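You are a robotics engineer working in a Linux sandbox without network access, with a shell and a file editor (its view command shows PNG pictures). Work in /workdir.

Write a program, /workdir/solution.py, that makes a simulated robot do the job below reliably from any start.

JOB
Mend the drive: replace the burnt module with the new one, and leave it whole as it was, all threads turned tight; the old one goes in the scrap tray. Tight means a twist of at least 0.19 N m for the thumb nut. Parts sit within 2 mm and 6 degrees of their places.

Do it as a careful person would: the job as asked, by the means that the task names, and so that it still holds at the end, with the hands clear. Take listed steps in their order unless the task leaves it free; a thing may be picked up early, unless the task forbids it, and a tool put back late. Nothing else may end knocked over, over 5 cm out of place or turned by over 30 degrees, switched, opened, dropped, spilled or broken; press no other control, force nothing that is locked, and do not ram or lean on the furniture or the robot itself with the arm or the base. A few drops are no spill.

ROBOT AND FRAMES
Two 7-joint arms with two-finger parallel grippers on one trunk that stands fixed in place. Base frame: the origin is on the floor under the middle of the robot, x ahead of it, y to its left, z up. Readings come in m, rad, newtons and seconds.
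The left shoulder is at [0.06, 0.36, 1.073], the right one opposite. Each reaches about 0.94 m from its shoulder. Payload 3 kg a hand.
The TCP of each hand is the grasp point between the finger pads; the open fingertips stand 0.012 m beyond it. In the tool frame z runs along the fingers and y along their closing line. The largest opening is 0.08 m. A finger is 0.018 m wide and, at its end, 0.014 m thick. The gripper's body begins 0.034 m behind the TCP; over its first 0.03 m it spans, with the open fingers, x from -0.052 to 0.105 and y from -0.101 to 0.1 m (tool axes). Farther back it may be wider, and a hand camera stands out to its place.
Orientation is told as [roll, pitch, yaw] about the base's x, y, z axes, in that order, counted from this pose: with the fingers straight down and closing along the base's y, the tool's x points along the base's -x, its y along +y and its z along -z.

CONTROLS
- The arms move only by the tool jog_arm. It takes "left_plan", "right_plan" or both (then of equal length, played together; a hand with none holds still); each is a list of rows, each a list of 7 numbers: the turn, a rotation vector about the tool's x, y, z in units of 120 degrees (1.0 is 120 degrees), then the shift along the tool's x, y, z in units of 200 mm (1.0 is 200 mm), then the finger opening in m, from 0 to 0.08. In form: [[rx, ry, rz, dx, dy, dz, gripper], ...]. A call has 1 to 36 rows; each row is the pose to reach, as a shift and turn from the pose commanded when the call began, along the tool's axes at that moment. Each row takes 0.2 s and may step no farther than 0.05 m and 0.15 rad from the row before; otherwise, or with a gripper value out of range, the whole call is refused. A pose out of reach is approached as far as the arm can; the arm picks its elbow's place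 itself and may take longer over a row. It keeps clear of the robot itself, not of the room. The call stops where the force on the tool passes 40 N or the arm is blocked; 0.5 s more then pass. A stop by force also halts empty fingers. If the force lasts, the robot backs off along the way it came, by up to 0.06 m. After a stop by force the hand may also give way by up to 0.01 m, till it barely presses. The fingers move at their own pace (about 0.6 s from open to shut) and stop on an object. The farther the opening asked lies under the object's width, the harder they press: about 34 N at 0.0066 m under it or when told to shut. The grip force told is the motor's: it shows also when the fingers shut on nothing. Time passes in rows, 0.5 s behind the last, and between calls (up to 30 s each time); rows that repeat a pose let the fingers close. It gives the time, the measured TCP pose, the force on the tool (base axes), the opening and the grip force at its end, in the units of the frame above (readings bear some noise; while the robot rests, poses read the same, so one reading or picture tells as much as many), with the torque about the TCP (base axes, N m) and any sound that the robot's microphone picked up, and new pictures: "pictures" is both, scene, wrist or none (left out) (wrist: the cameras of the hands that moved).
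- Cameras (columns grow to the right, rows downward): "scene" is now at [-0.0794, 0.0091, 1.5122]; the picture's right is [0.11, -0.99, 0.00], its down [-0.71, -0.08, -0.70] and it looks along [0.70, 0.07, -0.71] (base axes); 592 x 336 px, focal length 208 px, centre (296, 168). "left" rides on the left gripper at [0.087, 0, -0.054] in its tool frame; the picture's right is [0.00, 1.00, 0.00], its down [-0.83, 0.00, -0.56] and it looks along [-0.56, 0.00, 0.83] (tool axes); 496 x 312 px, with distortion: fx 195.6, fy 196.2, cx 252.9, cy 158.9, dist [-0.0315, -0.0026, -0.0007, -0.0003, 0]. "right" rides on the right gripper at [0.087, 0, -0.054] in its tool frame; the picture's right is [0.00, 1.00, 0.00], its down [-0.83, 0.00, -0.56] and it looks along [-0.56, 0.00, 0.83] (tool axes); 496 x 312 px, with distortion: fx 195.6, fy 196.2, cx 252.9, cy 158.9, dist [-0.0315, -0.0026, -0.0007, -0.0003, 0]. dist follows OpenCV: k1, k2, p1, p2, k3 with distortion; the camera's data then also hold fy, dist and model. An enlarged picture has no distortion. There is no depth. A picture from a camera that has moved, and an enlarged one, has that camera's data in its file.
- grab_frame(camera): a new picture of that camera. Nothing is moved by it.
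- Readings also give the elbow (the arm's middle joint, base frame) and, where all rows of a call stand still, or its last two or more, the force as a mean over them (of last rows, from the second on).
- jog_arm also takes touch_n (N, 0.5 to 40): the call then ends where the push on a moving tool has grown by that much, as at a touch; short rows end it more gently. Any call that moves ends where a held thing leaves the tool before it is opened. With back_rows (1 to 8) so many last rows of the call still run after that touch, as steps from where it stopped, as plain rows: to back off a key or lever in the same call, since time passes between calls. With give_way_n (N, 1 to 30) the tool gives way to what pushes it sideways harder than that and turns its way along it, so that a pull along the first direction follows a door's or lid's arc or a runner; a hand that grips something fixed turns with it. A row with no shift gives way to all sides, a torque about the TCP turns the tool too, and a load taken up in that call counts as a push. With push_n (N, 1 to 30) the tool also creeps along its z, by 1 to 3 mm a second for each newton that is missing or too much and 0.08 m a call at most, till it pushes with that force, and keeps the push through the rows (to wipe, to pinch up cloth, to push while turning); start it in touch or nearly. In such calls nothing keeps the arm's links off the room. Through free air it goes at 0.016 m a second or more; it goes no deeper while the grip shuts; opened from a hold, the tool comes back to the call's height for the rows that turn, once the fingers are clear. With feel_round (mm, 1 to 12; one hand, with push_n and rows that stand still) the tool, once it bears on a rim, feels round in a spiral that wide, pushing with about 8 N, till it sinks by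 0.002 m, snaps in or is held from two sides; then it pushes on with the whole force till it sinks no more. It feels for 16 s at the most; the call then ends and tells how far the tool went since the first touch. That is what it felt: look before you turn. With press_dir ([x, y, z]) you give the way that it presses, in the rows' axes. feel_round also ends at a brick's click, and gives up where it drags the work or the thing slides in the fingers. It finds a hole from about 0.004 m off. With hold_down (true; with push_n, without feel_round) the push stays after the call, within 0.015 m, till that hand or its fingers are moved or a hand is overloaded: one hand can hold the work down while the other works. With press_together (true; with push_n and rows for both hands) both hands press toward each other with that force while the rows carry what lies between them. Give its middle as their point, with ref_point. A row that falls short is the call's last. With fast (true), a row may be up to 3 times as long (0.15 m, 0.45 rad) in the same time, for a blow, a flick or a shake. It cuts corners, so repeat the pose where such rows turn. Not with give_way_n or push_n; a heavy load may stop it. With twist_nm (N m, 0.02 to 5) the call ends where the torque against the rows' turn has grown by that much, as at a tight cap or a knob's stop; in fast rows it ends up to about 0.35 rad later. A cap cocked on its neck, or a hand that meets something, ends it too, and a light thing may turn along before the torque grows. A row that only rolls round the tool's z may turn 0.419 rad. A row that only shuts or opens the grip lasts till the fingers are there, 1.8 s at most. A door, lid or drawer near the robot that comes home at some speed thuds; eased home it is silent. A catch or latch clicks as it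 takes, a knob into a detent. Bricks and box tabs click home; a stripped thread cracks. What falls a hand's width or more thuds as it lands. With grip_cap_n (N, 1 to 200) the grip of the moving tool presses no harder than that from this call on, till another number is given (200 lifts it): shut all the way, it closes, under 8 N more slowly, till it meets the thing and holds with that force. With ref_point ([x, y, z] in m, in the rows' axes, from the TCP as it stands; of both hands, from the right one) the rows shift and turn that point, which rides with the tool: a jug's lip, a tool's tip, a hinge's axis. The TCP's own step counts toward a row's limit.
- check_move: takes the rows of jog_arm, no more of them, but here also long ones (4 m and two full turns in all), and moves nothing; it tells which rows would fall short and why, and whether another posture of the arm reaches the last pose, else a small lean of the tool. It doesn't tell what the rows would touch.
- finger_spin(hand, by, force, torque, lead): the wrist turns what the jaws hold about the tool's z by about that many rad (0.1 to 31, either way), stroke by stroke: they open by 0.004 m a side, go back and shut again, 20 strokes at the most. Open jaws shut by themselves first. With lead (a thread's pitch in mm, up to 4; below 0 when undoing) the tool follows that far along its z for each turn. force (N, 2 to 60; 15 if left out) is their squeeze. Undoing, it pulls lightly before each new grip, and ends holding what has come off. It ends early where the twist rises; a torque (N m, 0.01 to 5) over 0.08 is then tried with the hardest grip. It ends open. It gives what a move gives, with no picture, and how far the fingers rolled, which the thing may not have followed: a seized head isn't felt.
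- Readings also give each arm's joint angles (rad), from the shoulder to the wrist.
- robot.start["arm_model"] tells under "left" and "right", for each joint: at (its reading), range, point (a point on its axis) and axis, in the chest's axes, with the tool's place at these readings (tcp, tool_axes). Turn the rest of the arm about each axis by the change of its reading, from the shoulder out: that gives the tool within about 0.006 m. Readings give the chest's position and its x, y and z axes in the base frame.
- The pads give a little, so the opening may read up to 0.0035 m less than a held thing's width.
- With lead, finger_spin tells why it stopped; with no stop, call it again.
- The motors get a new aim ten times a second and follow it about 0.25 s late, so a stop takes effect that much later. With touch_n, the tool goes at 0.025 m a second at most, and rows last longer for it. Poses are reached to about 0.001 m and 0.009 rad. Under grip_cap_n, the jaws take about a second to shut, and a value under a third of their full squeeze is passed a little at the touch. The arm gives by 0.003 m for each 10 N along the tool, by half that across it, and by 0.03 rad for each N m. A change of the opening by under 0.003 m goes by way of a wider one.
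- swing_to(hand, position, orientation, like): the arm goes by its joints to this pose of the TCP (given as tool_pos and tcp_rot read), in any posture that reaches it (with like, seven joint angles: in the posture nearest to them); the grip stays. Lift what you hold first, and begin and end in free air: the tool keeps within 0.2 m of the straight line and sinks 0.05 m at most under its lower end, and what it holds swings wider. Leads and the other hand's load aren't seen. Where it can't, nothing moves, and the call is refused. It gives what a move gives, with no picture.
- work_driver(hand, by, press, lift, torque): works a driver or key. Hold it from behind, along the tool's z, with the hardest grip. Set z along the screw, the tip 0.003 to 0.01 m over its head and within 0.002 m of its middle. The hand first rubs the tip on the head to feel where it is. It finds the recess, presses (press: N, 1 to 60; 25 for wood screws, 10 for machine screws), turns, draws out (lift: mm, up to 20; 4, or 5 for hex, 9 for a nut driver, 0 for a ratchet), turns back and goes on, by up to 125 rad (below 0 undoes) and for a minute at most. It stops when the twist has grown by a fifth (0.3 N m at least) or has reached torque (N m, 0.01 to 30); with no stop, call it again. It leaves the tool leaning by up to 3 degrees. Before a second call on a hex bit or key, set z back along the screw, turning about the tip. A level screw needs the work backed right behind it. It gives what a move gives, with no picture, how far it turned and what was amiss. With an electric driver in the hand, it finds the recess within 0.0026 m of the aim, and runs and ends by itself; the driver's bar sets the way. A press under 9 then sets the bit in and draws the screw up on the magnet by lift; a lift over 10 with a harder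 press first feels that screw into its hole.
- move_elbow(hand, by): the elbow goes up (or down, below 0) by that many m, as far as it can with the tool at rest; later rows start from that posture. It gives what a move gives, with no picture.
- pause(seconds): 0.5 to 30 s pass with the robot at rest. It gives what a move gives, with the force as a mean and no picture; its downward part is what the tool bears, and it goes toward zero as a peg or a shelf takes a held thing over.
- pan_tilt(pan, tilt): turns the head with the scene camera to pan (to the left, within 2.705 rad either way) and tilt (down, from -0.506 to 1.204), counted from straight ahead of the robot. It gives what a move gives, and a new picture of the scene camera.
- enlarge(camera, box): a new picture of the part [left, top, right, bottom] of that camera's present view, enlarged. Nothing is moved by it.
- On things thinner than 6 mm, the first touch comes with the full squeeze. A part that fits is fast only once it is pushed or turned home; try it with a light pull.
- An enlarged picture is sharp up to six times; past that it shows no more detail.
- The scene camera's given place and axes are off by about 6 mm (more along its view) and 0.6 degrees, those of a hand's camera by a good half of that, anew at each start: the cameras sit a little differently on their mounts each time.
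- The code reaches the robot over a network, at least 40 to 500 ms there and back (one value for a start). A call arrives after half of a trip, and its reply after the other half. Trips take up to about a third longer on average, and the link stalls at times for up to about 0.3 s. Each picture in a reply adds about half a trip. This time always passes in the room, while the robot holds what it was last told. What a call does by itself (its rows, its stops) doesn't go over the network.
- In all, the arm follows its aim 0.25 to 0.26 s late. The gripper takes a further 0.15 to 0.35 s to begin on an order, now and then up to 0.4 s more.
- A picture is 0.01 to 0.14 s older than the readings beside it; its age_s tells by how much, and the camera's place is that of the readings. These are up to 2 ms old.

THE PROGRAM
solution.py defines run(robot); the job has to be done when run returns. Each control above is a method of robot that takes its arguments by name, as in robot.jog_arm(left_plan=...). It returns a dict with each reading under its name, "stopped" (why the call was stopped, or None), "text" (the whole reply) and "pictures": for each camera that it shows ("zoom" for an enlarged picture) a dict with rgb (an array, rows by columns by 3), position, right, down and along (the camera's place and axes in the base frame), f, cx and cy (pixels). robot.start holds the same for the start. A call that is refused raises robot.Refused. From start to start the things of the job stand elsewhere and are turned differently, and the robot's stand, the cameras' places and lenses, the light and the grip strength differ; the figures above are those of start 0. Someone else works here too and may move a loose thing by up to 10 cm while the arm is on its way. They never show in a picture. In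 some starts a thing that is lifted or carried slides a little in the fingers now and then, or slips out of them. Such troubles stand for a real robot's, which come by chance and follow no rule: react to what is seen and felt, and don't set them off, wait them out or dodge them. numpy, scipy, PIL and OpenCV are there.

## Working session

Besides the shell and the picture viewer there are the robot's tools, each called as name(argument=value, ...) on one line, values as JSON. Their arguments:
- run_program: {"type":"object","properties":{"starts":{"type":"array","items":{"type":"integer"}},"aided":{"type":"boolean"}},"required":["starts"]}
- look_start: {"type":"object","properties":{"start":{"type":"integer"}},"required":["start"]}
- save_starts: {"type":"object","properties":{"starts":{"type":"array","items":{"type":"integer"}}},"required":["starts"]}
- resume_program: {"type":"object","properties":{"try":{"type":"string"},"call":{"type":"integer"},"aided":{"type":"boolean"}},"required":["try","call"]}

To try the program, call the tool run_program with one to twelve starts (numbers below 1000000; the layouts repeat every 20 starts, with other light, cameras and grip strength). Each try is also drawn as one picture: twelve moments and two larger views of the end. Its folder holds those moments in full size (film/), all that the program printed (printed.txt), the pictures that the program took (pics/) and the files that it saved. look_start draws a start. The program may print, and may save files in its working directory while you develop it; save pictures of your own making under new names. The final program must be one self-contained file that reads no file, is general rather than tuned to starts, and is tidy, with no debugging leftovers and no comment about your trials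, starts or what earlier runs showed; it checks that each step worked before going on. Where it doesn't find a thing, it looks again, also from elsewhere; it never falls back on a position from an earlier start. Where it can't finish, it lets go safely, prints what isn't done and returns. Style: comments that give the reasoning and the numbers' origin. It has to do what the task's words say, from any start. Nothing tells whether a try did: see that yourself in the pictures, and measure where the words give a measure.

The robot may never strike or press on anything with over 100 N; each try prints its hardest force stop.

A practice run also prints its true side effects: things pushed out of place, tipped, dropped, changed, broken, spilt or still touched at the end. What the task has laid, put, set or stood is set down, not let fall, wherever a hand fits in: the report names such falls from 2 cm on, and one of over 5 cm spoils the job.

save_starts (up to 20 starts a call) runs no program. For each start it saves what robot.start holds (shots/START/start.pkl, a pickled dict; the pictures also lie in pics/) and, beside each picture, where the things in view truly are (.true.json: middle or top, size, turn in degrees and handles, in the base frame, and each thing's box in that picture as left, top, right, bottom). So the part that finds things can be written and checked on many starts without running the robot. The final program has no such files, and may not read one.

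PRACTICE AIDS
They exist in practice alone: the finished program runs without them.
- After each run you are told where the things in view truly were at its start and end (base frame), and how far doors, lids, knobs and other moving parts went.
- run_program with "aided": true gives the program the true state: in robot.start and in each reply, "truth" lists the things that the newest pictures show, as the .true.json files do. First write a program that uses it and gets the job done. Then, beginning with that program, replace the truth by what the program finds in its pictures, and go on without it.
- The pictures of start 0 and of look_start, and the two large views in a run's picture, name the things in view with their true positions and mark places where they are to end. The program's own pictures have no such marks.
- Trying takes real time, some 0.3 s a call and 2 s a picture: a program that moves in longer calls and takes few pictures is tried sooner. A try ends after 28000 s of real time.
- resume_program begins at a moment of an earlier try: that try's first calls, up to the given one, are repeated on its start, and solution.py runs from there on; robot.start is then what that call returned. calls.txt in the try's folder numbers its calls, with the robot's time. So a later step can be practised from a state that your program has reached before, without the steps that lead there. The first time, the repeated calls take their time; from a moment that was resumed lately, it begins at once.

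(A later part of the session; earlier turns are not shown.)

```bash
cd /workdir; cat src/e_bench.py; cat dev/x_tw5.py; cat dev/hook.py
```

```text
# ---------------------------------------------------------------- the things and the bench

class Thing:
    """Something of the job. Its pose is kept relative to its carrier: the drive, the tray, the hand or none."""

    def __init__(self, name, shape, size, colours, symmetry=2):
        self.name, self.shape, self.size = name, shape, np.array(size) * MM
        self.colours = self.top_colours = colours
        self.symmetry = symmetry  # how often it looks the same in a full turn; 0 if it is round
        self.carrier, self.local, self.lost = None, None, False

    @property
    def pose(self):
        return self.local if self.carrier is None else self.carrier.pose @ self.local

    @property
    def middle(self):
        return carry(self.pose, UP * self.size[2] / 2)

    def put(self, pose, carrier=None):
        self.carrier, self.lost = carrier, False
        self.local = pose if carrier is None else inv(carrier.pose) @ pose

    def lose(self):
        self.put(self.pose)
        self.lost = True

    def filling(self, step):
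        """Points all through its box, in its own frame."""
        xs, ys, zs = (np.linspace(-side / 2, side / 2, 2 + int(side / step)) for side in self.size)
        return grid(xs, ys, zs + self.size[2] / 2)

    @lru_cache(maxsize=1000)
    def laid(self, heading, angle):
        """Its pose when tipped by angle about a level axis of its own (in degrees), resting on the origin."""
        tipped = turn(np.array([np.cos(heading * DEG), np.sin(heading * DEG), 0]) * angle * DEG) @ frame(-UP * self.size[2] / 2)
        return raised(tipped, -self.shape.lowest(tipped))


class Part(Thing):
    """A thing that the hand takes. seat is its place in the drive, grips are tool poses in its own frame.

    The pads hold it by its core: length and width, and lower and upper end, in mm.
    """

    def __init__(self, name, shape, size, colours, seat, grips, core, symmetry=2):
        super().__init__(name, shape, size, colours, symmetry)
        self.seat, self.grips, self.core = seat, grips, np.array(core) * MM
        self.width, self.is_scrap = self.core[0], False  # scrap may lie upside down

    def loose_grips(self):
        """Grips for it however it lies: (tool pose in its frame, width between the pads, area held in m2)."""
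        pad = grid(spread(8 * MM, 2 * MM), [0], np.arange(-5, 12, 2) * MM)
        dx, dy, low, high = self.core
        for quarter in np.arange(0, 4, 1 if self.symmetry else 0.25):
            face, width = ((dy, dx) if quarter % 2 else (dx, dy)) if self.symmetry else (dx / 2, dx)
            middle = standing(UP * (low + high) / 2, quarter * np.pi / 2)
            half, slope = np.array([face, high - low]) / 2, np.arcsin((self.pose @ middle)[2, 1])
            if abs(slope) > 20 * DEG:
                continue
            for lean in np.array([-55, -50, -40, -25, -10, 0, 10, 20, 30, 35]) * DEG:
                axes = (inv(self.pose @ middle) @ tool((0, 0, 0), yaw_of(self.pose @ middle), lean, slope))[:3, :3]
                for bite in grid(spread(half[0] + 4 * MM, 4 * MM), [0], spread(half[1] + 4 * MM, 2 * MM)):
                    grip = frame(bite, axes) @ frame((0, 0, -8 * MM))
                    area = np.all(np.abs(carry(grip, pad)[:, ::2]) < half, 1).sum() * (2 * MM) ** 2
                    if area > 45 * MM ** 2:
                        yield middle @ grip, width, area

    def rest(self, grip):
        """How it is best set down from a grip: (cost, its pose as it touches z = 0, its pose once it has settled).

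        The hand leans by some 80 degrees in all before it meets the bench, and a part tips the last 10 by
        itself. So it gets a quarter turn nearer to upright each time. Each quarter that is left costs 1.
        """
        line, options = round(yaw_of(grip) / DEG) + 90, []  # the closing line's heading in its frame
        for quarters in (0, 1, -1, 2):
            settled = self.laid(line, 90 * quarters)
            left = 0 if quarters == 2 and self.is_scrap else abs(quarters)
            left += 3 * (np.abs(settled[2, :3]) @ self.size > 0.06)  # a layer can't stand on its lug
            for short in (0, -5, 5, -10, 10):
                touching = self.laid(line, 90 * quarters + short)
                pose = touching @ grip
                scrape = max(0, 1.2 * MM - (hand_cloud(self.width) @ pose[2, :3]).min() - pose[2, 3])
                sags = max(0, 119 * DEG - tilt_of(pose))  # beyond 60 degrees the wrist comes near the bench
                options.append((left + abs(short) / 50 + 2000 * scrape + 20 * sags, touching, settled))
        return min(options, key=lambda option: option[0])


def module(name, colours, sides=()):
    # The studs are in the way of an upright hand. So it takes the module's near end, the fingertips
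    # 14 mm from the middle and 7 mm over the foot (the socket is 4 high), and leans away from the studs.
    grips = [backed(tool((0, 0, 6.8 * MM), yaw, 17 * DEG), 14.2 * MM, 0) @ frame((0, 0, -12 * MM))
             for yaw in (np.pi / 2, -np.pi / 2)]
    part = Part(name, module_shape(), (40, 32, 14), colours, frame(UP * BOARD_TOP * MM), grips, (40, 32, 0, 12.4))
    part.colours = colours + sides
    return part


def layer(name, shape, height, colours, foot, grip_height):
    grips = [tool((0, 0, grip_height * MM), yaw) for yaw in (0, np.pi)]
    return Part(name, shape, (88, 50, height), colours, frame(UP * foot * MM), grips, (50, 50, 0, height))


def thumb_nut(name, side):
    # The fingertips stay 4 mm over the foot, clear of the guard. The rim grips as eight flats; on a tight
    # nut a corner points along the drive.
    grips = [tool((0, 0, 16 * MM), flat * np.pi / 4) for flat in range(8)]
    seat = standing(np.array([STUD_X * side, 0, 83]) * MM, np.pi / 8)
    return Part(name, nut_shape(), (26, 26, 15), ("pale", "dark"), seat, grips, (24.5, 24.5, 5.4, 15), symmetry=0)


class Bench:
    """The bench from above, in cells of 2 mm: where there is free mat, and how high things stand."""

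    CELL = 2 * MM
    CORNER = np.array([0.1, -0.6])
    SIZE = (560, 700)

    def __init__(self):
        xs, ys = (corner + np.arange(count) * self.CELL for corner, count in zip(self.CORNER, self.SIZE))
        self.places = np.dstack([*np.meshgrid(xs, ys), np.full(self.SIZE[::-1], BENCH)])
        self.mat = self.top = np.zeros(self.SIZE[::-1], bool)
        self.strangers = np.zeros(self.SIZE[::-1], np.float32)

    def cells(self, points):
        return (points[..., :2] - self.CORNER) / self.CELL

    def at(self, chart, points):
        column, row = np.moveaxis(np.clip(self.cells(points) + 0.5, 0, np.array(self.SIZE) - 1).astype(int), -1, 0)
        return chart[row, column]

    def chart(self, view, image, height=0.0):
        """The image laid on a level plane at that height over the bench."""
        return sample(image, view.project(self.places + UP * height))

    def distance(self, region):
        """For each cell of the region, the way to the nearest cell outside it."""
        return cv2.distanceTransform(np.uint8(region), cv2.DIST_L2, 5) * self.CELL

    def see_mat(self, views):
        """The mat is the largest green patch, and the bench top is the rectangle round it."""
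        green = np.any([self.chart(view, view.coloured("green")) > 0.7 for view in views], 0)
        count, labels, stats, _ = cv2.connectedComponentsWithStats(
            cv2.morphologyEx(np.uint8(green), cv2.MORPH_OPEN, np.ones((3, 3))))
        if count < 2 or stats[1:, cv2.CC_STAT_AREA].max() * self.CELL ** 2 < 0.03:
            return False
        self.mat = labels == 1 + stats[1:, cv2.CC_STAT_AREA].argmax()
        self.corners = cv2.boxPoints(cv2.minAreaRect(cv2.findNonZero(np.uint8(self.mat))))
        self.top = hull_mask(self.SIZE, [self.corners]) > 0
        return True

    def see_strangers(self, views, bodies):
        """Whatever covers the mat and is none of the bodies gets a height that is on the safe side.

        Such things (leaflets that lean back, a reel stand) are at most 0.27 m high and rise
        by less than 2 in 1 from 0.04 m at their foot.
        """
        hulls = [hull for shape, pose in bodies for hull in shape.hulls(pose)]
        shadows = [self.cells(view.eye + (hull - view.eye) * ((BENCH - view.eye[2]) / (hull[:, 2:] - view.eye[2])))
                   for view in views for hull in hulls]
        known = cv2.dilate(hull_mask(self.SIZE, shadows), np.ones((9, 9))) > 0
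        covered = cv2.morphologyEx(np.uint8(self.top & ~self.mat & ~known), cv2.MORPH_OPEN, np.ones((11, 11))) > 0
        self.strangers = np.minimum(0.04 + 2 * self.distance(covered | ~self.top), 0.27) * covered

    def relief(self, bodies, margin):
        """The height of everything, each thing widened by margin."""
        chart = np.full(self.SIZE[::-1], BENCH, np.float32)
        for hull in sorted((hull for shape, pose in bodies for hull in shape.hulls(pose)), key=lambda h: h[:, 2].max()):
            cv2.fillConvexPoly(chart, cv2.convexHull(np.int32(np.round(self.cells(hull)))), float(hull[:, 2].max()))
        return cv2.dilate(np.maximum(chart, BENCH + self.strangers), np.ones((2 * round(margin / self.CELL) + 1,) * 2))

    def headroom(self, relief, points):
        return (points[:, 2] - self.at(relief, points)).min()




_ANG = {}
def _nt(job, nut):
    T = _S['last'].get('truth') or []; T = T['things'] if isinstance(T, dict) else T
    T = [t for t in T if t['name'] == 'thumb nut' and 'centre' in t]
    t = min(T, key=lambda t: length(nut.middle - t['centre'])) if T else None
    return '%d@%d' % (round(t['centre'][2] * 1e3) - 830, t['yaw']) if t else '-'
def _yaws(job, tag):
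    job.look_at(job.drive)
    L('SWEEP yaws', tag, [(t['centre'], t['yaw'], t['tilt']) for t in _S['truth'].get('thumb nut', [])], 'drive', [(t['centre'], t['yaw']) for t in _S['truth'].get('motor drive', [])])
def _turn(job, nut, step, most, tag, stop=0.55, pics=False):
    P = 4.5 * MM
    job.straddle(nut, WRIST_MIDDLE + np.sign(step) * WRIST_PLAY); out = []; done = 0; end = False
    while not end:
        job.find_flats(WRIST_MIDDLE); job.hand.grip(0.0); job.hand.advance(P); gap = job.hand.gap; tw = 0
        while abs(job.hand.wrist - step - WRIST_MIDDLE) < WRIST_PLAY + 0.15 or (job.hand.wrist - WRIST_MIDDLE) * step > 0:
            a = step if tw < 0.15 or step < 0 else step / 2.5
            job.hand.roll(a, 0.0, PITCH); r = _S['last']; done += abs(a); _ANG[nut.name] = _ANG.get(nut.name, 0) + a; tw = job.hand.twist
            before = _nt(job, nut)
            if pics: job.robot.grab_frame(camera='left')
            out.append('%.3f:%.2f/%.0f/%.1f/%s' % (_ANG[nut.name] / 2 / np.pi, tw, r['left_ft_force'][2], job.hand.gap * 1e3, before + ('=' + _nt(job, nut) if pics else '')))
            if done > most or (step > 0 and (tw > stop or job.hand.gap > gap + 0.0008)): end = True; break
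        job.hand.advance(-P); nut.put(standing(nut.pose[:3, 3], yaw_of(job.hand.pose)), job.drive)
        if not end: job.hand.roll(-np.sign(step) * STROKE, NUT_OPEN); out.append('|')
    L('SWEEP', tag, nut.name, ' '.join(out))
    job.hand.grip(NUT_OPEN); job.go(raised(job.hand.pose, 0.04), step=0.01, opening=0.06); _yaws(job, tag)
def _down(job, nut, turns):
    job.attempt(job.start_nut, nut); done = STROKE; log = []
    while done < turns * 2 * np.pi - 0.05:
        view = job.look_at(job.drive); job.find_drive(view); job.nut_height(nut, view); log.append(_nt(job, nut))
        target = tool(carry(nut.pose, nut.grips[0][:3, 3]), yaw_of(job.hand.pose))
        if apart(job.hand.pose, target)[0] > 0.8 * MM: job.go(target)
        job.hand.grip(NUT_HOLD); a = min(STROKE, turns * 2 * np.pi - done); y0 = yaw_of(job.hand.pose)
        job.hand.roll(a, NUT_HOLD, PITCH); a += wrap(y0 - yaw_of(job.hand.pose) - a); done += a
        nut.put(standing(nut.pose[:3, 3], yaw_of(job.hand.pose)), job.drive)
        job.hand.roll(-STROKE if done < turns * 2 * np.pi - 0.05 else 0, NUT_OPEN)
    _ANG[nut.name] = done; L('SWEEP down', nut.name, round(done / 2 / np.pi, 3), log)
    job.go(raised(job.hand.pose, 0.03), step=0.01)
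def _press(job, thing, force=34):
    top = carry(thing.pose, UP * thing.size[2]); yaw = yaw_of(job.hand.pose)
    if thing is job.new: target = thing.pose @ min(thing.grips, key=lambda g: abs(wrap(yaw_of(thing.pose @ g) - yaw))); target = frame(top + (target[:3, 3] - carry(target, (0, 0, 0.012))) - 0.008 * np.array([np.cos(yaw_of(target)), np.sin(yaw_of(target)), 0]), target[:3, :3])
    else: target = tool(top + UP * 0.012, yaw)
    if thing is job.new:
        job.travel(backed(target, 0.03, 0.03), 0.0); job.go(backed(target, 0.002, 0.01), step=0.01)
    else: job.travel(raised(target, 0.02), 0.0)
    job.touch(raised(target, -0.004), 4, step=2 * MM); out = []
    for k in range(14):
        job.hand.advance(1.5 * MM); r = _S['last']; out.append('%.1f/%.0f' % (job.hand.pose[2, 3] * 1e3, r['left_ft_force'][2]))
        if 'sound' in r['text'] or 'click' in r['text']: out.append(r['text'][-200:])
        if r['left_ft_force'][2] > force: break
    L('SWEEP press', thing.name, ' '.join(out))
    job.hand.advance(-1.5 * MM * (k + 1)); job.go(raised(job.hand.pose, 0.012), step=0.004)
    if thing is job.new: job.go(backed(job.hand.pose, 0.03, 0.03), step=0.01)
    else: job.go(raised(job.hand.pose, 0.03), step=0.01)
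def _run(robot):
    job = Job(robot); a, b = job.nuts; job.attempt(job.get_bearings); _yaws(job, 'start')
    variant = _VAR[min(_VAR, key=lambda k: length(np.array(k) - job.drive.pose[:2, 3]))]; L('SWEEP variant', variant)
    if variant == 0:
        pic = robot.pan_tilt(pan=-0.05, tilt=0.62)['pictures']['scene']; cam = Camera(pic, frame()); c = cam.project(np.array([[0.798, -0.049, 0.873]]))[0]
        for dx, dy, w in ((0, 0, 80), (-20, -12, 49), (20, -12, 49), (-20, 14, 49), (20, 14, 49)):
            robot.enlarge(camera='scene', box=[int(c[0] + dx - w), int(c[1] + dy - w * .567), int(c[0] + dx + w), int(c[1] + dy + w * .567)])
    job.attempt(job.unscrew, a); job.attempt(job.unscrew, b)
    if variant > 0:
        for p in job.layers[::-1]: job.attempt(job.set_aside, p)
        if variant == 2:
            job.burnt.is_scrap = False; job.attempt(job.set_aside, job.burnt); job.new, job.burnt = job.burnt, job.new
        else: job.attempt(job.scrap, job.burnt)
        job.attempt(job.fit, job.new)
        if variant == 3: _press(job, job.new)
        for p in job.layers: job.attempt(job.fit, p)
        _pickle.dump(_state(job), open('state_stack_%d.pkl' % _S['n'], 'wb'))
        _down(job, b, 5.8)
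    _down(job, a, 5.8)
    _pickle.dump(_state(job), open('state_low_%d.pkl' % _S['n'], 'wb'))
    _turn(job, a, 0.15, 4, '1 A to stop', 0.5)
    if variant == 0: _down(job, b, 5.3)
    _turn(job, b, 0.15, 6, '2 B to stop', 0.5)
    job.withdraw()
_VAR = {(0.649, 0.241): 0, (0.66, 0.194): 1, (0.663, 0.245): 2, (0.703, 0.079): 3}


# ================================================================ DEV HOOK
import builtins, time as _time, pickle as _pickle, traceback as _tb
_log = open('log.txt', 'w'); _S = dict(t=0.0, n=0, truth={}, depth=0, pic=0); _cases = open('cases.pkl', 'wb')
def L(*a): builtins.print('%6.1f #%d' % (_S['t'], _S['n']), '  ' * _S['depth'] + ' '.join(str(x) for x in a), file=_log, flush=True)
def print(*a): L('PRINT', *a); builtins.print(*a)
def _p(pose): return '(%.1f %.1f %.1f y%.1f t%.1f)' % (*(pose[:3, 3] * 1e3), yaw_of(pose) / DEG, tilt_of(pose) / DEG)
_NAMES = {'drive': 'motor drive', 'heat sink': 'drive heat sink', 'fan': 'drive fan', 'first nut': 'thumb nut', 'second nut': 'thumb nut'}
def _truth(thing, pose):
    T = _S['truth'].get(_NAMES.get(thing.name, thing.name))
    mid = carry(pose, UP * (0.047 if thing.name == 'drive' else thing.size[2] / 2))
    return mid, (min(T, key=lambda t: length(mid - t['centre'])) if T else None)
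def _err(thing, pose):
    mid, t = _truth(thing, pose)
    if not t: return ''
    return 'ERR %s y%.1f tilt %s' % (np.round((mid - t['centre']) * 1e3, 1), wrap(yaw_of(pose) - t['yaw'] * DEG, 2 * np.pi / (thing.symmetry or 8)) / DEG, t['tilt'])
class _Robot:
    def __init__(s, robot): s._r = robot; s.start = robot.start; s.Refused = robot.Refused
    def __getattr__(s, name):
        def call(**kw):
            r = getattr(s._r, name)(**kw); _S['n'] += 1; _S['t'] = r.get('time_s', _S['t']); _S['last'] = r
            if r.get('truth') and r.get('pictures'):
                T = r['truth']; T = T['things'] if isinstance(T, dict) else T; _S['truth'] = {}
                for t in T:
                    if 'centre' in t: _S['truth'].setdefault(t['name'], []).append(t)
            if name == 'jog_arm' and 'left_plan' in kw:
                q = kw['left_plan']; snd = [l for l in r['text'].split('\n') if 'sound' in l or 'hear' in l]
                L('jog n%d' % len(q), 'rz%.2f' % (q[-1][2] * 120 * DEG), 'd', np.round(np.array(q[-1][3:6]) * 200, 1), 'g%.1f' % (q[-1][6] * 1e3), {k: np.round(v, 4).tolist() for k, v in kw.items() if k != 'left_plan'} or '',
                  '->', np.round(np.array(r['left_tool_pos']) * 1e3, 1), 'j7 %.2f' % r['left_joint angles'][6], 'gap %.1f' % (r['left_finger_gap'] * 1e3), 'F', r['left_ft_force'], 'Tz', r['left_torque'][2], ('STOP ' + r['stopped'][:70]) if r['stopped'] else '', snd or '')
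            return r
        return call
def _draw(views, bodies, name):
    ims = []
    for view in views:
        k = 1.5 if len(views) == 1 else 1
        im = cv2.resize(np.uint8(np.clip(view.rgb * 255, 0, 255))[:, :, ::-1], None, fx=k, fy=k, interpolation=cv2.INTER_CUBIC)
        P, T, _ = view.edges(bodies)
        if len(P) > 2:
            o, f = view.nearest_edges(P, view.normals(P, T), 0.3 * MM)
            for (u, v), w in zip((view.project(P) + 0.5) * k - 0.5, f):
                cv2.circle(im, (int(u * 16), int(v * 16)), 12, (0, 255, 0) if w > 0.4 else (255, 0, 255), -1, cv2.LINE_AA, 4)
        ims.append(cv2.resize(im, ims[0].shape[1::-1]) if ims else im)
    cv2.imwrite(name + '.jpg', np.hstack(ims), [cv2.IMWRITE_JPEG_QUALITY, 88])
def _wrap(cls, name):
    f = getattr(cls, name)
    def g(self, *a, **k):
        L('>', name, *[x.name for x in a if isinstance(x, Thing)]); _S['depth'] += 1; t = _time.process_time()
        try: r = f(self, *a, **k)
        except Trouble as e:
            if not getattr(e, 'told', 0): L('!! TROUBLE', e)
            e.told = 1; raise
        finally: _S['depth'] -= 1
        if name in ('spot', 'nut_height', 'straddle', 'confirm'): L('<', name, r, *[_p(x.pose) + ' ' + _err(x, x.pose) for x in a if isinstance(x, Thing)])
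        if name == 'loose_grip':
            P = a[0].pose @ r[0]; L('< loose', _p(P), 'lean %.0f' % (np.arcsin(-P[2, 0]) / DEG), 'w %.1f' % (r[1] * 1e3), 'rest %.2f' % a[0].rest(r[0])[0], 'cpu %.1f' % (_time.process_time() - t))
        if name == 'inspect_load':
            d = min((inv(g) @ inv(self.held.local) for g in self.held.grips), key=lambda d: length(rotvec_of(d)))
            L('< held', r, self.held.name, 'tool off grip', np.round(d[:3, 3] * 1e3, 1), np.round(rotvec_of(d) / DEG, 1), _err(self.held, self.held.pose))
        if name == 'calibrate': L('< mount', np.round(self.mount[:3, 3] * 1e3, 1), np.round(rotvec_of(self.mount) / DEG, 2), _p(self.drive.pose), _err(self.drive, self.drive.pose))
        if name in ('get_bearings', 'set_aside', 'unscrew', 'scrap', 'fit', 'screw_on'):
            _pickle.dump(_state(self), open('state_%d.pkl' % _S['n'], 'wb'))
        return r
    setattr(cls, name, g)
def _things(job): return [job.drive, job.tray, job.plate, *job.parts]
def _poses(job):
    things = _things(job); who = lambda c: None if c is None else 'hand' if c is job.hand else things.index(c)
    return [(who(t.carrier), t.local, t.lost) for t in things]
def _state(job):
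    return dict(mount=job.mount, balance=job.balance, offsets=job.offsets, grasped=job.grasped, opening=job.hand.opening, lens={k: v for k, v in job.lens.items()},
                things=_poses(job), mat=job.bench.mat, top=job.bench.top, strangers=job.bench.strangers, dragged=job.dragged)
def _restore(robot, path):
    s = _pickle.load(open(path, 'rb')); robot.start = dict(robot.start); robot.start['pictures'] = {'left': s['lens']}
    job = Job(robot); job.hand.read(robot.start)
    job.mount, job.balance, job.offsets, job.grasped, job.hand.opening = (s[k] for k in ('mount', 'balance', 'offsets', 'grasped', 'opening'))
    mean = np.mean(job.offsets, 0); job.offset = frame(mean[:3, 3], Rotation.from_matrix(mean[:3, :3]).as_matrix())
    job.bench.mat, job.bench.top, job.bench.strangers = s['mat'], s['top'], s['strangers']; job.dragged = s.get('dragged', np.zeros(3))
    for t, (c, local, lost) in zip(_things(job), s['things']):
        t.carrier, t.local, t.lost = None if c is None else job.hand if c == 'hand' else _things(job)[c], local, lost
    return job
for _n in ('survey calibrate get_bearings spot nut_height inspect_load seek confirm pick take loose_grip lift release set_down park scrap fit line_up check_seated '
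           'slide_drive straddle unscrew start_nut screw_on tighten wring recover set_aside finish withdraw travel').split(): _wrap(Job, _n)
_vinit = View.__init__
def _vi(self, picture, *a, **k):
    _vinit(self, picture, *a, **k); self.meta = {k: v for k, v in picture.items() if k != 'rgb'}; self.call = _S['n']
View.__init__ = _vi
_match = Scene.match
def _m(self, views, thing, *a, **k):
    t = _time.process_time(); fit = _match(self, views, thing, *a, **k); _S['pic'] += 1
    name = 'm%03d_%d_%s' % (_S['pic'], _S['n'], thing.name.replace(' ', '_'))
    L('match', name, '%.2f n%d e%.1f' % (fit.share, min(fit.count, 9999), max(evidence(fit), -9)), _p(fit.pose), _err(thing, fit.pose), 'cpu %.1f' % (_time.process_time() - t))
    if fit.share > 0.25 or len(views) > 1: _draw(views, placed([(m.shape, frame() if m is thing else m.local) for m in self.group(thing)], fit.pose), name)
    _pickle.dump(dict(name=name, views=[(v.call, v.meta, v.mount, len(v.hand), v.hand[0][1] if v.hand else None, v.hand[0][0].solids if v.hand else None) for v in views], balance=self.balance,
                      hand=self.hand.pose, things=_poses(self), thing=_things(self).index(thing), a=[np.float32(x) if np.ndim(x) else x for x in a], k=k, fit=tuple(fit), truth=_truth(thing, fit.pose)[1]), _cases); _cases.flush()
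    return fit
Scene.match = _m
_run = run
def run(robot):
    try: _run(_Robot(robot))
    except Exception: L(_tb.format_exc()); builtins.print('CRASH', _tb.format_exc()[-600:])
```

```bash
cd /workdir; cat src/f_look.py
```

```text
# ---------------------------------------------------------------- knowing where things are

SEEN = 0.42  # true fits bear out over half of a thing's edges, chance fits a third at most
GLIMPSED = 0.3  # enough for a find from afar, which a closer look checks
CONFIRMED = 3.5  # evidence from three close pictures; a nut gives 6 or more, clutter 2
LEVEL = np.array([0, 0, 0.03, 2 * MM, 2 * MM, 0])  # freedom of a thing that stands on a known height
LOOSE = np.array([0.12, 0.12, 0.05, 3 * MM, 3 * MM, 4 * MM])  # of a thing that lies anyhow
PINCHED = np.array([0.005, 0.05, 0.005, 2 * MM, 0.4 * MM, 2 * MM])  # between the pads, in the tool's axes
MOUNT = np.array([0.006, 0.006, 0.006, 4 * MM, 4 * MM, 5 * MM])  # the hand camera's stated error
SPARE = 0.014  # height kept free under hand and load, which may slide some 5 mm in the fingers

# How a fallen part may be tipped, as (axis, angle): onto a face, or else propped on something.
LYING = [(0, 0), (0, 180), (0, 90), (90, 90)]
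LEANING = [(axis, angle) for axis in (0, 90) for angle in range(18, 180, 18) if angle != 90]


class Scene:
    """The things of the job, the looking for them, and moves that keep clear of them."""

    def __init__(self, robot):
        self.robot, self.hand, self.bench = robot, Hand(robot, "left"), Bench()
        self.lens = robot.start["pictures"]["left"]
        self.mount, self.balance, self.offsets = frame(), 1.0, []
        self.grasped = 0.0  # the fingers' gap when they took their load
        self.drive = Thing("drive", drive_shape(), (150, 110, 20), ("blue", "yellow"), symmetry=1)
        self.tray = Thing("scrap tray", tray_shape(), (110, 90, 25), ("red",))
        self.plate = Thing("spares plate", plate_shape(), (70, 60, 8), ("pink", "copper"))
        self.burnt, self.new = module("burnt module", ("dark",)), module("new module", ("copper",), ("pale",))
        self.burnt.is_scrap = True
        self.layers = [layer("heat sink", sink_shape(), 24, ("pale", "dark"), 34, 20),
                       layer("fan", fan_shape(), 15, ("dark", "red"), 58, 14.5),
                       layer("finger guard", guard_shape(), 10, ("yellow",), 73, 13.5)]
        self.nuts = [thumb_nut("first nut", 1), thumb_nut("second nut", -1)]
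        self.supports = [self.drive, self.tray, self.plate]
        self.parts = [self.burnt, self.new, *self.layers, *self.nuts]
        for part in (self.burnt, *self.layers, *self.nuts):
            part.carrier, part.local = self.drive, part.seat
        self.note_offset(self.lens)

    @property
    def held(self):
        return next((part for part in self.parts if part.carrier is self.hand), None)

    def group(self, thing):
        """The thing and what it carries."""
        return [thing] + [part for part in self.parts if part.carrier is thing]

    def bodies(self, but=()):
        """(shape, pose) of what stands on the bench and has been found."""
        return [(thing.shape, thing.pose) for thing in (*self.supports, *self.parts)
                if thing not in but and thing.carrier is not self.hand and not thing.lost
                and (thing.carrier or thing).local is not None]

    # ------------------------------------------------------------ pictures

    def note_offset(self, picture):
        """The camera's told pose is steadier than the tool's reading, so the tool's pose is taken from it."""
        told = Camera(picture, self.mount).told
        self.offsets.append(inv(self.hand.pose) @ told)
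        mean = np.mean(self.offsets, 0)
        self.offset = frame(mean[:3, 3], Rotation.from_matrix(mean[:3, :3]).as_matrix())
        self.hand.pose = told @ inv(self.offset)

    def look(self, points=None):
        """A picture of the hand's camera, enlarged round the points if any are given."""
        if points is None:
            picture = self.robot.grab_frame(camera="left")["pictures"]["left"]
        else:
            camera = Camera(self.lens, self.mount)
            camera.told = self.hand.pose @ self.offset
            pixels = np.clip(camera.project(points), 0, camera.size)
            half = camera.size / 2 * np.clip((np.ptp(pixels, axis=0) / camera.size).max(), 0.25, 1)
            middle = np.clip((pixels.min(0) + pixels.max(0)) / 2, half, camera.size - half)
            box = [int(round(side)) for side in (*(middle - half), *(middle + half))]
            picture = self.robot.enlarge(camera="left", box=box)["pictures"]["zoom"]
        self.note_offset(picture)
        view = View(picture, self.mount, self.balance)
        view.hand = [(fingers_shape(self.hand.gap), self.hand.pose)]
        if self.held:
            view.hand.append((self.held.shape, self.held.pose))
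        return view

    def look_at(self, thing, margin=0.012):
        around = grid([-margin, margin], [-margin, margin], [-margin / 2, margin / 2])
        points = np.vstack([hull for member in self.group(thing) for hull in member.shape.hulls(member.pose)])
        return self.look((points[:, None] + around).reshape(-1, 3))

    # ------------------------------------------------------------ fitting

    def match(self, views, thing, poses, shifts, step, freedom, axes=None, keep=3):
        """The best fit of the thing near any of the poses and shifts."""
        parts = [(member.shape, frame() if member is thing else member.local) for member in self.group(thing)]
        for view in views:
            view.others = self.bodies(but=self.group(thing))
        fits = [refine(views, parts, pose, freedom, axes, slack=max(0.6 * step, 1.5 * MM))
                for pose in poses[:1] + scan(views, parts, poses, shifts, step, keep)]
        fits = [fit._replace(share=fit.share * max(self.colour_share(view, thing, fit.pose) for view in views))
                for fit in fits]
        return max(fits, key=evidence)

    @staticmethod
    def colour_share(view, thing, pose):
        """1 if the thing's colours cover a good part of it. Glare and mirrored mat may take the rest."""
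        points = carry(pose, (thing.filling(thing.size[1] / 8) - UP * thing.size[2]) * (0.8, 0.8, 0.5) + UP * thing.size[2])
        points = points[view.shows(points)]
        if len(points) < 10:
            return 0.0
        return min(1.0, sample(view.coloured(*thing.colours), view.project(points)[None]).mean() / 0.25)

    @staticmethod
    def turned_as_before(thing, pose):
        """Of the poses that look alike, the one nearest to how the thing stood (or to the base's axes)."""
        before = frame() if thing.local is None else thing.pose
        count = thing.symmetry or 360
        return min((pose @ turn(UP * 2 * np.pi * k / count) for k in range(count)), key=lambda p: apart(p, before)[1])

    def spot(self, thing, view=None):
        """Measure a thing that stands within some 10 mm of where it is expected. False if it doesn't."""
        view = view or self.look_at(thing)
        step = 2 * MM
        swings = spread(8 * DEG, min(4 * DEG, 2 * step / thing.size[0])) if thing.symmetry else [0]
        poses = [standing(thing.pose[:3, 3], yaw) @ frame(axes=thing.pose[:3, :3]) for yaw in sorted(swings, key=abs)]
        freedom = LEVEL * (1, 1, 0, 1, 1, 1) if not thing.symmetry and tilt_of(thing.pose) < DEG else LEVEL
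        fit = self.match([view], thing, poses, grid(spread(0.01, step), spread(0.01, step), [0]), step, freedom)
        if fit.share < SEEN:
            return False
        thing.put(fit.pose, thing.carrier)
        if len(self.group(thing)) > 1:  # what it carries has some play, so its own edges have the last word
            view.others = self.bodies(but=[thing])
            own = refine([view], [(thing.shape, frame())], fit.pose, LEVEL, slack=0.6 * MM)
            thing.put(own.pose if own.share else fit.pose)
        return True

    def nut_height(self, nut, view):
        """How high over its seat the nut stands on its stud, or None if it isn't there."""
        seat = self.drive.pose @ nut.seat
        freedom = np.array([0.01, 0.01, 0, 0.2 * MM, 0.2 * MM, 2 * MM])
        fit = self.match([view], nut, [seat], grid([0], [0], np.arange(-2, 12) * MM), MM, freedom)
        if fit.share < SEEN:
            return None
        height = fit.pose[2, 3] - seat[2, 3]
        nut.put(standing(seat[:3, 3] + UP * height, yaw_of(nut.pose)), self.drive)
        return height

    def inspect_load(self):
        """Measure how the load sits in the fingers; it may have slid or swung about the closing line."""
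        thing = self.held
        view = self.look_at(thing)
        view.hand = view.hand[:1]
        for swing, slide in ((20 * DEG, 9 * MM), (60 * DEG, 15 * MM)):
            poses = [self.hand.pose @ turn((0, part, 0)) @ thing.local for part in sorted(spread(swing, 4 * DEG), key=abs)]
            shifts = grid(spread(slide, 1.5 * MM), [0], spread(slide, 1.5 * MM)) @ self.hand.pose[:3, :3].T
            fit = self.match([view], thing, poses, shifts, 1.5 * MM, PINCHED, self.hand.pose, keep=4)
            if fit.share >= SEEN:
                thing.put(fit.pose, self.hand)
                return True
        return False

    # ------------------------------------------------------------ searching

    def likely_places(self, view, thing, colours):
        """Where patches of the thing's colours and size lie, as points on whatever is under them."""
        hidden = self.bodies(but=self.supports + self.group(thing)) + view.hand
        hidden = hull_mask(view.size, [view.project(hull) for shape, pose in hidden for hull in shape.hulls(pose)])
        half = thing.size[2] / 2
        chart = self.bench.chart(view, view.coloured(*colours) * (1 - hidden), half)
        chart *= self.bench.top & (self.bench.strangers == 0)
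        side = thing.size[1] / self.bench.CELL
        patch = cv2.GaussianBlur(chart, (0, 0), side / 3) - cv2.GaussianBlur(chart, (0, 0), side)
        rows, columns = np.nonzero((patch == cv2.dilate(patch, np.ones((int(side) | 1,) * 2))) & (patch > 0.06))
        relief = self.bench.relief(self.bodies(but=self.group(thing)) if thing in self.parts else [], 0)
        places = []
        for k in np.argsort(-patch[rows, columns])[:5]:
            low = self.bench.places[rows[k], columns[k]] + UP * half
            ray = low + np.outer(np.linspace(0.1, 0, 101) / (view.eye[2] - low[2]), view.eye - low)
            floor = self.bench.at(relief, ray)
            sunk = ray[:, 2] - half - floor
            hit = np.argmax((sunk < 1e-5) & (sunk > -2 * MM))  # a ray that runs into a wall goes on behind it
            places.append(np.array([*ray[hit, :2], floor[hit]]))
        return places

    @staticmethod
    def attitudes(thing, tips, step):
        """The thing on the origin, tipped in each of these ways and at all headings."""
        poses = []
        for tipped in (thing.laid(*tip) for tip in tips):
            sweep = 2 * np.pi / (thing.symmetry or 360) if abs(tipped[2, 2]) > 0.99 else 2 * np.pi
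            poses += [turn(UP * yaw) @ tipped for yaw in np.arange(0, sweep, min(15 * DEG, 2.5 * step / thing.size[0]))]
        return poses

    def search(self, view, thing, tips=LYING[:1]):
        """Fits of the thing at the likely places of the picture."""
        reach = 0.006 + thing.size[0] / 8
        step = reach / 6
        shifts, poses = grid(spread(reach, step), spread(reach, step), [0]), self.attitudes(thing, tips, step)
        return [self.match([view], thing, [frame(place) @ pose for pose in poses], shifts, step, LEVEL, keep=2 + len(tips))
                for place in self.likely_places(view, thing, thing.top_colours if len(tips) == 1 else thing.colours)]

    def notice(self, thing, view):
        """Update a thing's place from a wide picture, if that should show it."""
        if thing.local is not None and view.shows(thing.middle[None]).any() and not self.spot(thing, view):
            fit = max(self.search(view, thing), key=evidence, default=NO_FIT)
            if fit.share >= SEEN:
                thing.put(self.turned_as_before(thing, fit.pose))

    def seek(self, thing):
        """Find a thing that was moved or has fallen: from above its last place, then from round about."""
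        last, is_part, checked = thing.pose, thing in self.parts, []
        if is_part:
            thing.lose()
        if thing is self.drive:  # its studs may now be anywhere round the hand
            self.go(raised(self.hand.pose, max(0, BENCH + 0.2 - self.hand.pose[2, 3])), step=0.025)
        for ahead, aside, wrist in ((0, 0, -0.5), (0, 0, -2.6), (0, 0, 1.4), (-0.12, 0.15, -0.5), (-0.12, -0.15, -0.5),
                                    (0.1, 0.15, 0), (0.1, -0.15, -1)):
            heading = standing(last[:3, 3], bearing(last[:3, 3]) + wrist)
            self.travel(tool(within_reach([*carry(heading, (ahead - 0.03, aside, 0))[:2], BENCH + 0.2]), yaw_of(heading)))
            view = self.look()
            if is_part:  # these may have been moved as well, and the part may lie on one of them
                for support in self.supports:
                    self.notice(support, view)
            fits = self.search(view, thing, LYING if is_part else LYING[:1])
            if is_part and not ahead:  # most often it has dropped straight down, perhaps along the studs
                near = self.look(last[:3, 3] + grid([-0.06, 0.06], [-0.06, 0.06], [BENCH - last[2, 3], 0]))
                drops = grid(spread(9 * MM, 3 * MM), spread(9 * MM, 3 * MM), np.arange(BENCH - last[2, 3], 3 * MM, 3 * MM))
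                fits += [self.match([near], thing, [last], drops, 3 * MM, LOOSE), *self.search(near, thing, LYING)]
            fits = [fit for fit in fits if fit.share >= GLIMPSED]
            for fit in sorted(fits, key=lambda fit: -evidence(fit) / (0.2 + apart(fit.pose, last)[0]))[:3]:
                middle = carry(fit.pose, UP * thing.size[2] / 2)
                if all(length(middle - other) > 0.012 for other in checked):
                    checked.append(middle)
                    if self.confirm(thing, fit.pose):
                        return
        raise Trouble(f"the {thing.name} isn't found")

    def confirm(self, thing, pose):
        """Check a find from close by. For a part, pictures from three sides settle how it lies."""
        before = thing.pose
        thing.put(self.turned_as_before(thing, pose))
        if thing not in self.parts:
            self.hover(thing, yaw_of(self.hand.pose))
            if self.spot(thing):
                return True
            thing.put(before)
            return False
        views = []
        for wrist in np.array([-2.1, 0, 2.1]) * (1 if self.hand.wrist < WRIST_MIDDLE else -1):
            self.hover(thing, bearing(thing.middle) + WRIST_MIDDLE + wrist)
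            views.append(self.look_at(thing, 0.02))
        poses = [frame(thing.middle - carry(pose, UP * thing.size[2] / 2)) @ pose
                 for pose in self.attitudes(thing, LYING + LEANING, 4 * MM)]
        shifts = grid(spread(0.012, 4 * MM), spread(0.012, 4 * MM), spread(0.008, 4 * MM))
        fit = self.match(views, thing, [thing.pose, *poses], shifts, 4 * MM, LOOSE, keep=12)
        if evidence(fit) < CONFIRMED or fit.share < SEEN or thing.shape.lowest(fit.pose) < BENCH - 3 * MM:
            thing.put(before)
            thing.lose()
            return False
        thing.put(self.turned_as_before(thing, fit.pose))
        return True

    # ------------------------------------------------------------ moving about

    def cloud(self, opening):
        """The hand and its load as points in the tool's frame."""
        if self.held:
            return np.vstack([hand_cloud(self.hand.gap), carry(self.held.local, self.held.filling(4 * MM))])
        return np.vstack([hand_cloud(opening), hand_cloud(self.hand.gap)])

    def check_load(self):
        thing = self.held
        if thing and self.hand.gap < self.grasped - 0.006:
            thing.lose()
            raise Trouble(f"the {thing.name} slipped out of the fingers")

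    def go(self, *path, **options):
        """A move through free air."""
        stopped = self.hand.move(*path, **options)
        self.check_load()
        if stopped:
            raise Trouble(f"the arm was stopped: {stopped}")

    def touch(self, target, force, step=2 * MM):
        """A slow move that ends at a touch. Returns how far it fell short."""
        self.hand.move(target, step=step, touch_n=force)
        self.check_load()
        return self.hand.pose[2, 3] - target[2, 3]

    def settle(self, target):
        """The joints stick, so a move ends up to some mm off; small moves take that out."""
        for _ in range(3):
            self.go(target, step=0.01)
            distance, angle = apart(self.hand.pose, target)
            if distance < 0.7 * MM and angle < 0.008:
                return
        if distance > 3 * MM or angle > 0.03:
            raise Trouble("the hand doesn't get to its place")

    def travel(self, target, opening=None):
        """Go there as low as is safe, so that a load that slips has no long fall."""
        cloud = self.cloud(self.hand.opening if opening is None else opening)
        relief = np.maximum(self.bench.relief(self.bodies(), 8 * MM), BENCH + 0.014)  # the tray may have been moved
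        poses = [self.hand.pose, *self.hand.way([target], 0.008, 0.07)]
        lowest = np.array([pose[2, 3] - self.bench.headroom(relief, carry(pose, cloud)) + SPARE for pose in poses])
        lowest[1:-1] = np.maximum(lowest[1:-1], np.maximum(lowest[:-2], lowest[2:]))  # the arm cuts corners
        lowest[[0, -1]] = np.maximum(lowest[[0, -1]], (poses[0][2, 3], target[2, 3]))
        corners = [0]  # of a string drawn taut over these heights
        while corners[-1] < len(poses) - 1:
            slopes = (lowest[corners[-1] + 1:] - lowest[corners[-1]]) / np.arange(1, len(poses) - corners[-1])
            corners.append(len(poses) - 1 - int(np.argmax(np.round(slopes[::-1], 5))))
        path = [raised(poses[k], lowest[k] - poses[k][2, 3]) for k in corners] + [target]
        path = [pose for last, pose in zip(poses[:1] + path, path) if pose is target or max(apart(last, pose)) > 1e-3]
        self.go(*path, opening=opening, step=0.025 if self.held else 0.04)

    def hover(self, thing, yaw, opening=WIDE):
        """Stand over the thing where the camera sees all of it between the fingers."""
        top = max(member.shape.highest(member.pose) for member in self.group(thing.carrier or thing))
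        pose = tool(within_reach([*thing.middle[:2], top + 0.05]), yaw)
        relief = self.bench.relief(self.bodies(), 8 * MM)
        room = self.bench.headroom(relief, carry(pose, self.cloud(opening)))
        self.travel(raised(pose, max(0, SPARE - room)), None if self.held else opening)

    def is_free(self, pose, opening, margin=MM):
        """Whether the open hand can come straight down to the pose, with that much to spare."""
        points, sky = carry(pose, hand_cloud(opening)), pose[:3, 3] + 10 * UP
        return (self.bench.headroom(BENCH + self.bench.strangers, points) > MM
                and not any(shape.hides(place, points, sky, margin).any() for shape, place in self.bodies()))

    def awkwardness(self, pose, cloud, relief):
        """A cost, about in m of extra way, for a tool pose that is cramped, far out or much turned."""
        return (30 * max(0, -self.bench.headroom(relief, carry(pose, cloud)))
                + 30 * max(0, stretch_of(pose) - REACH)
                + 2 * max(0, abs(wrist_of(pose) - WRIST_MIDDLE) - WRIST_PLAY - 0.2)
                + 0.02 * abs(wrist_of(pose) - self.hand.wrist))
```

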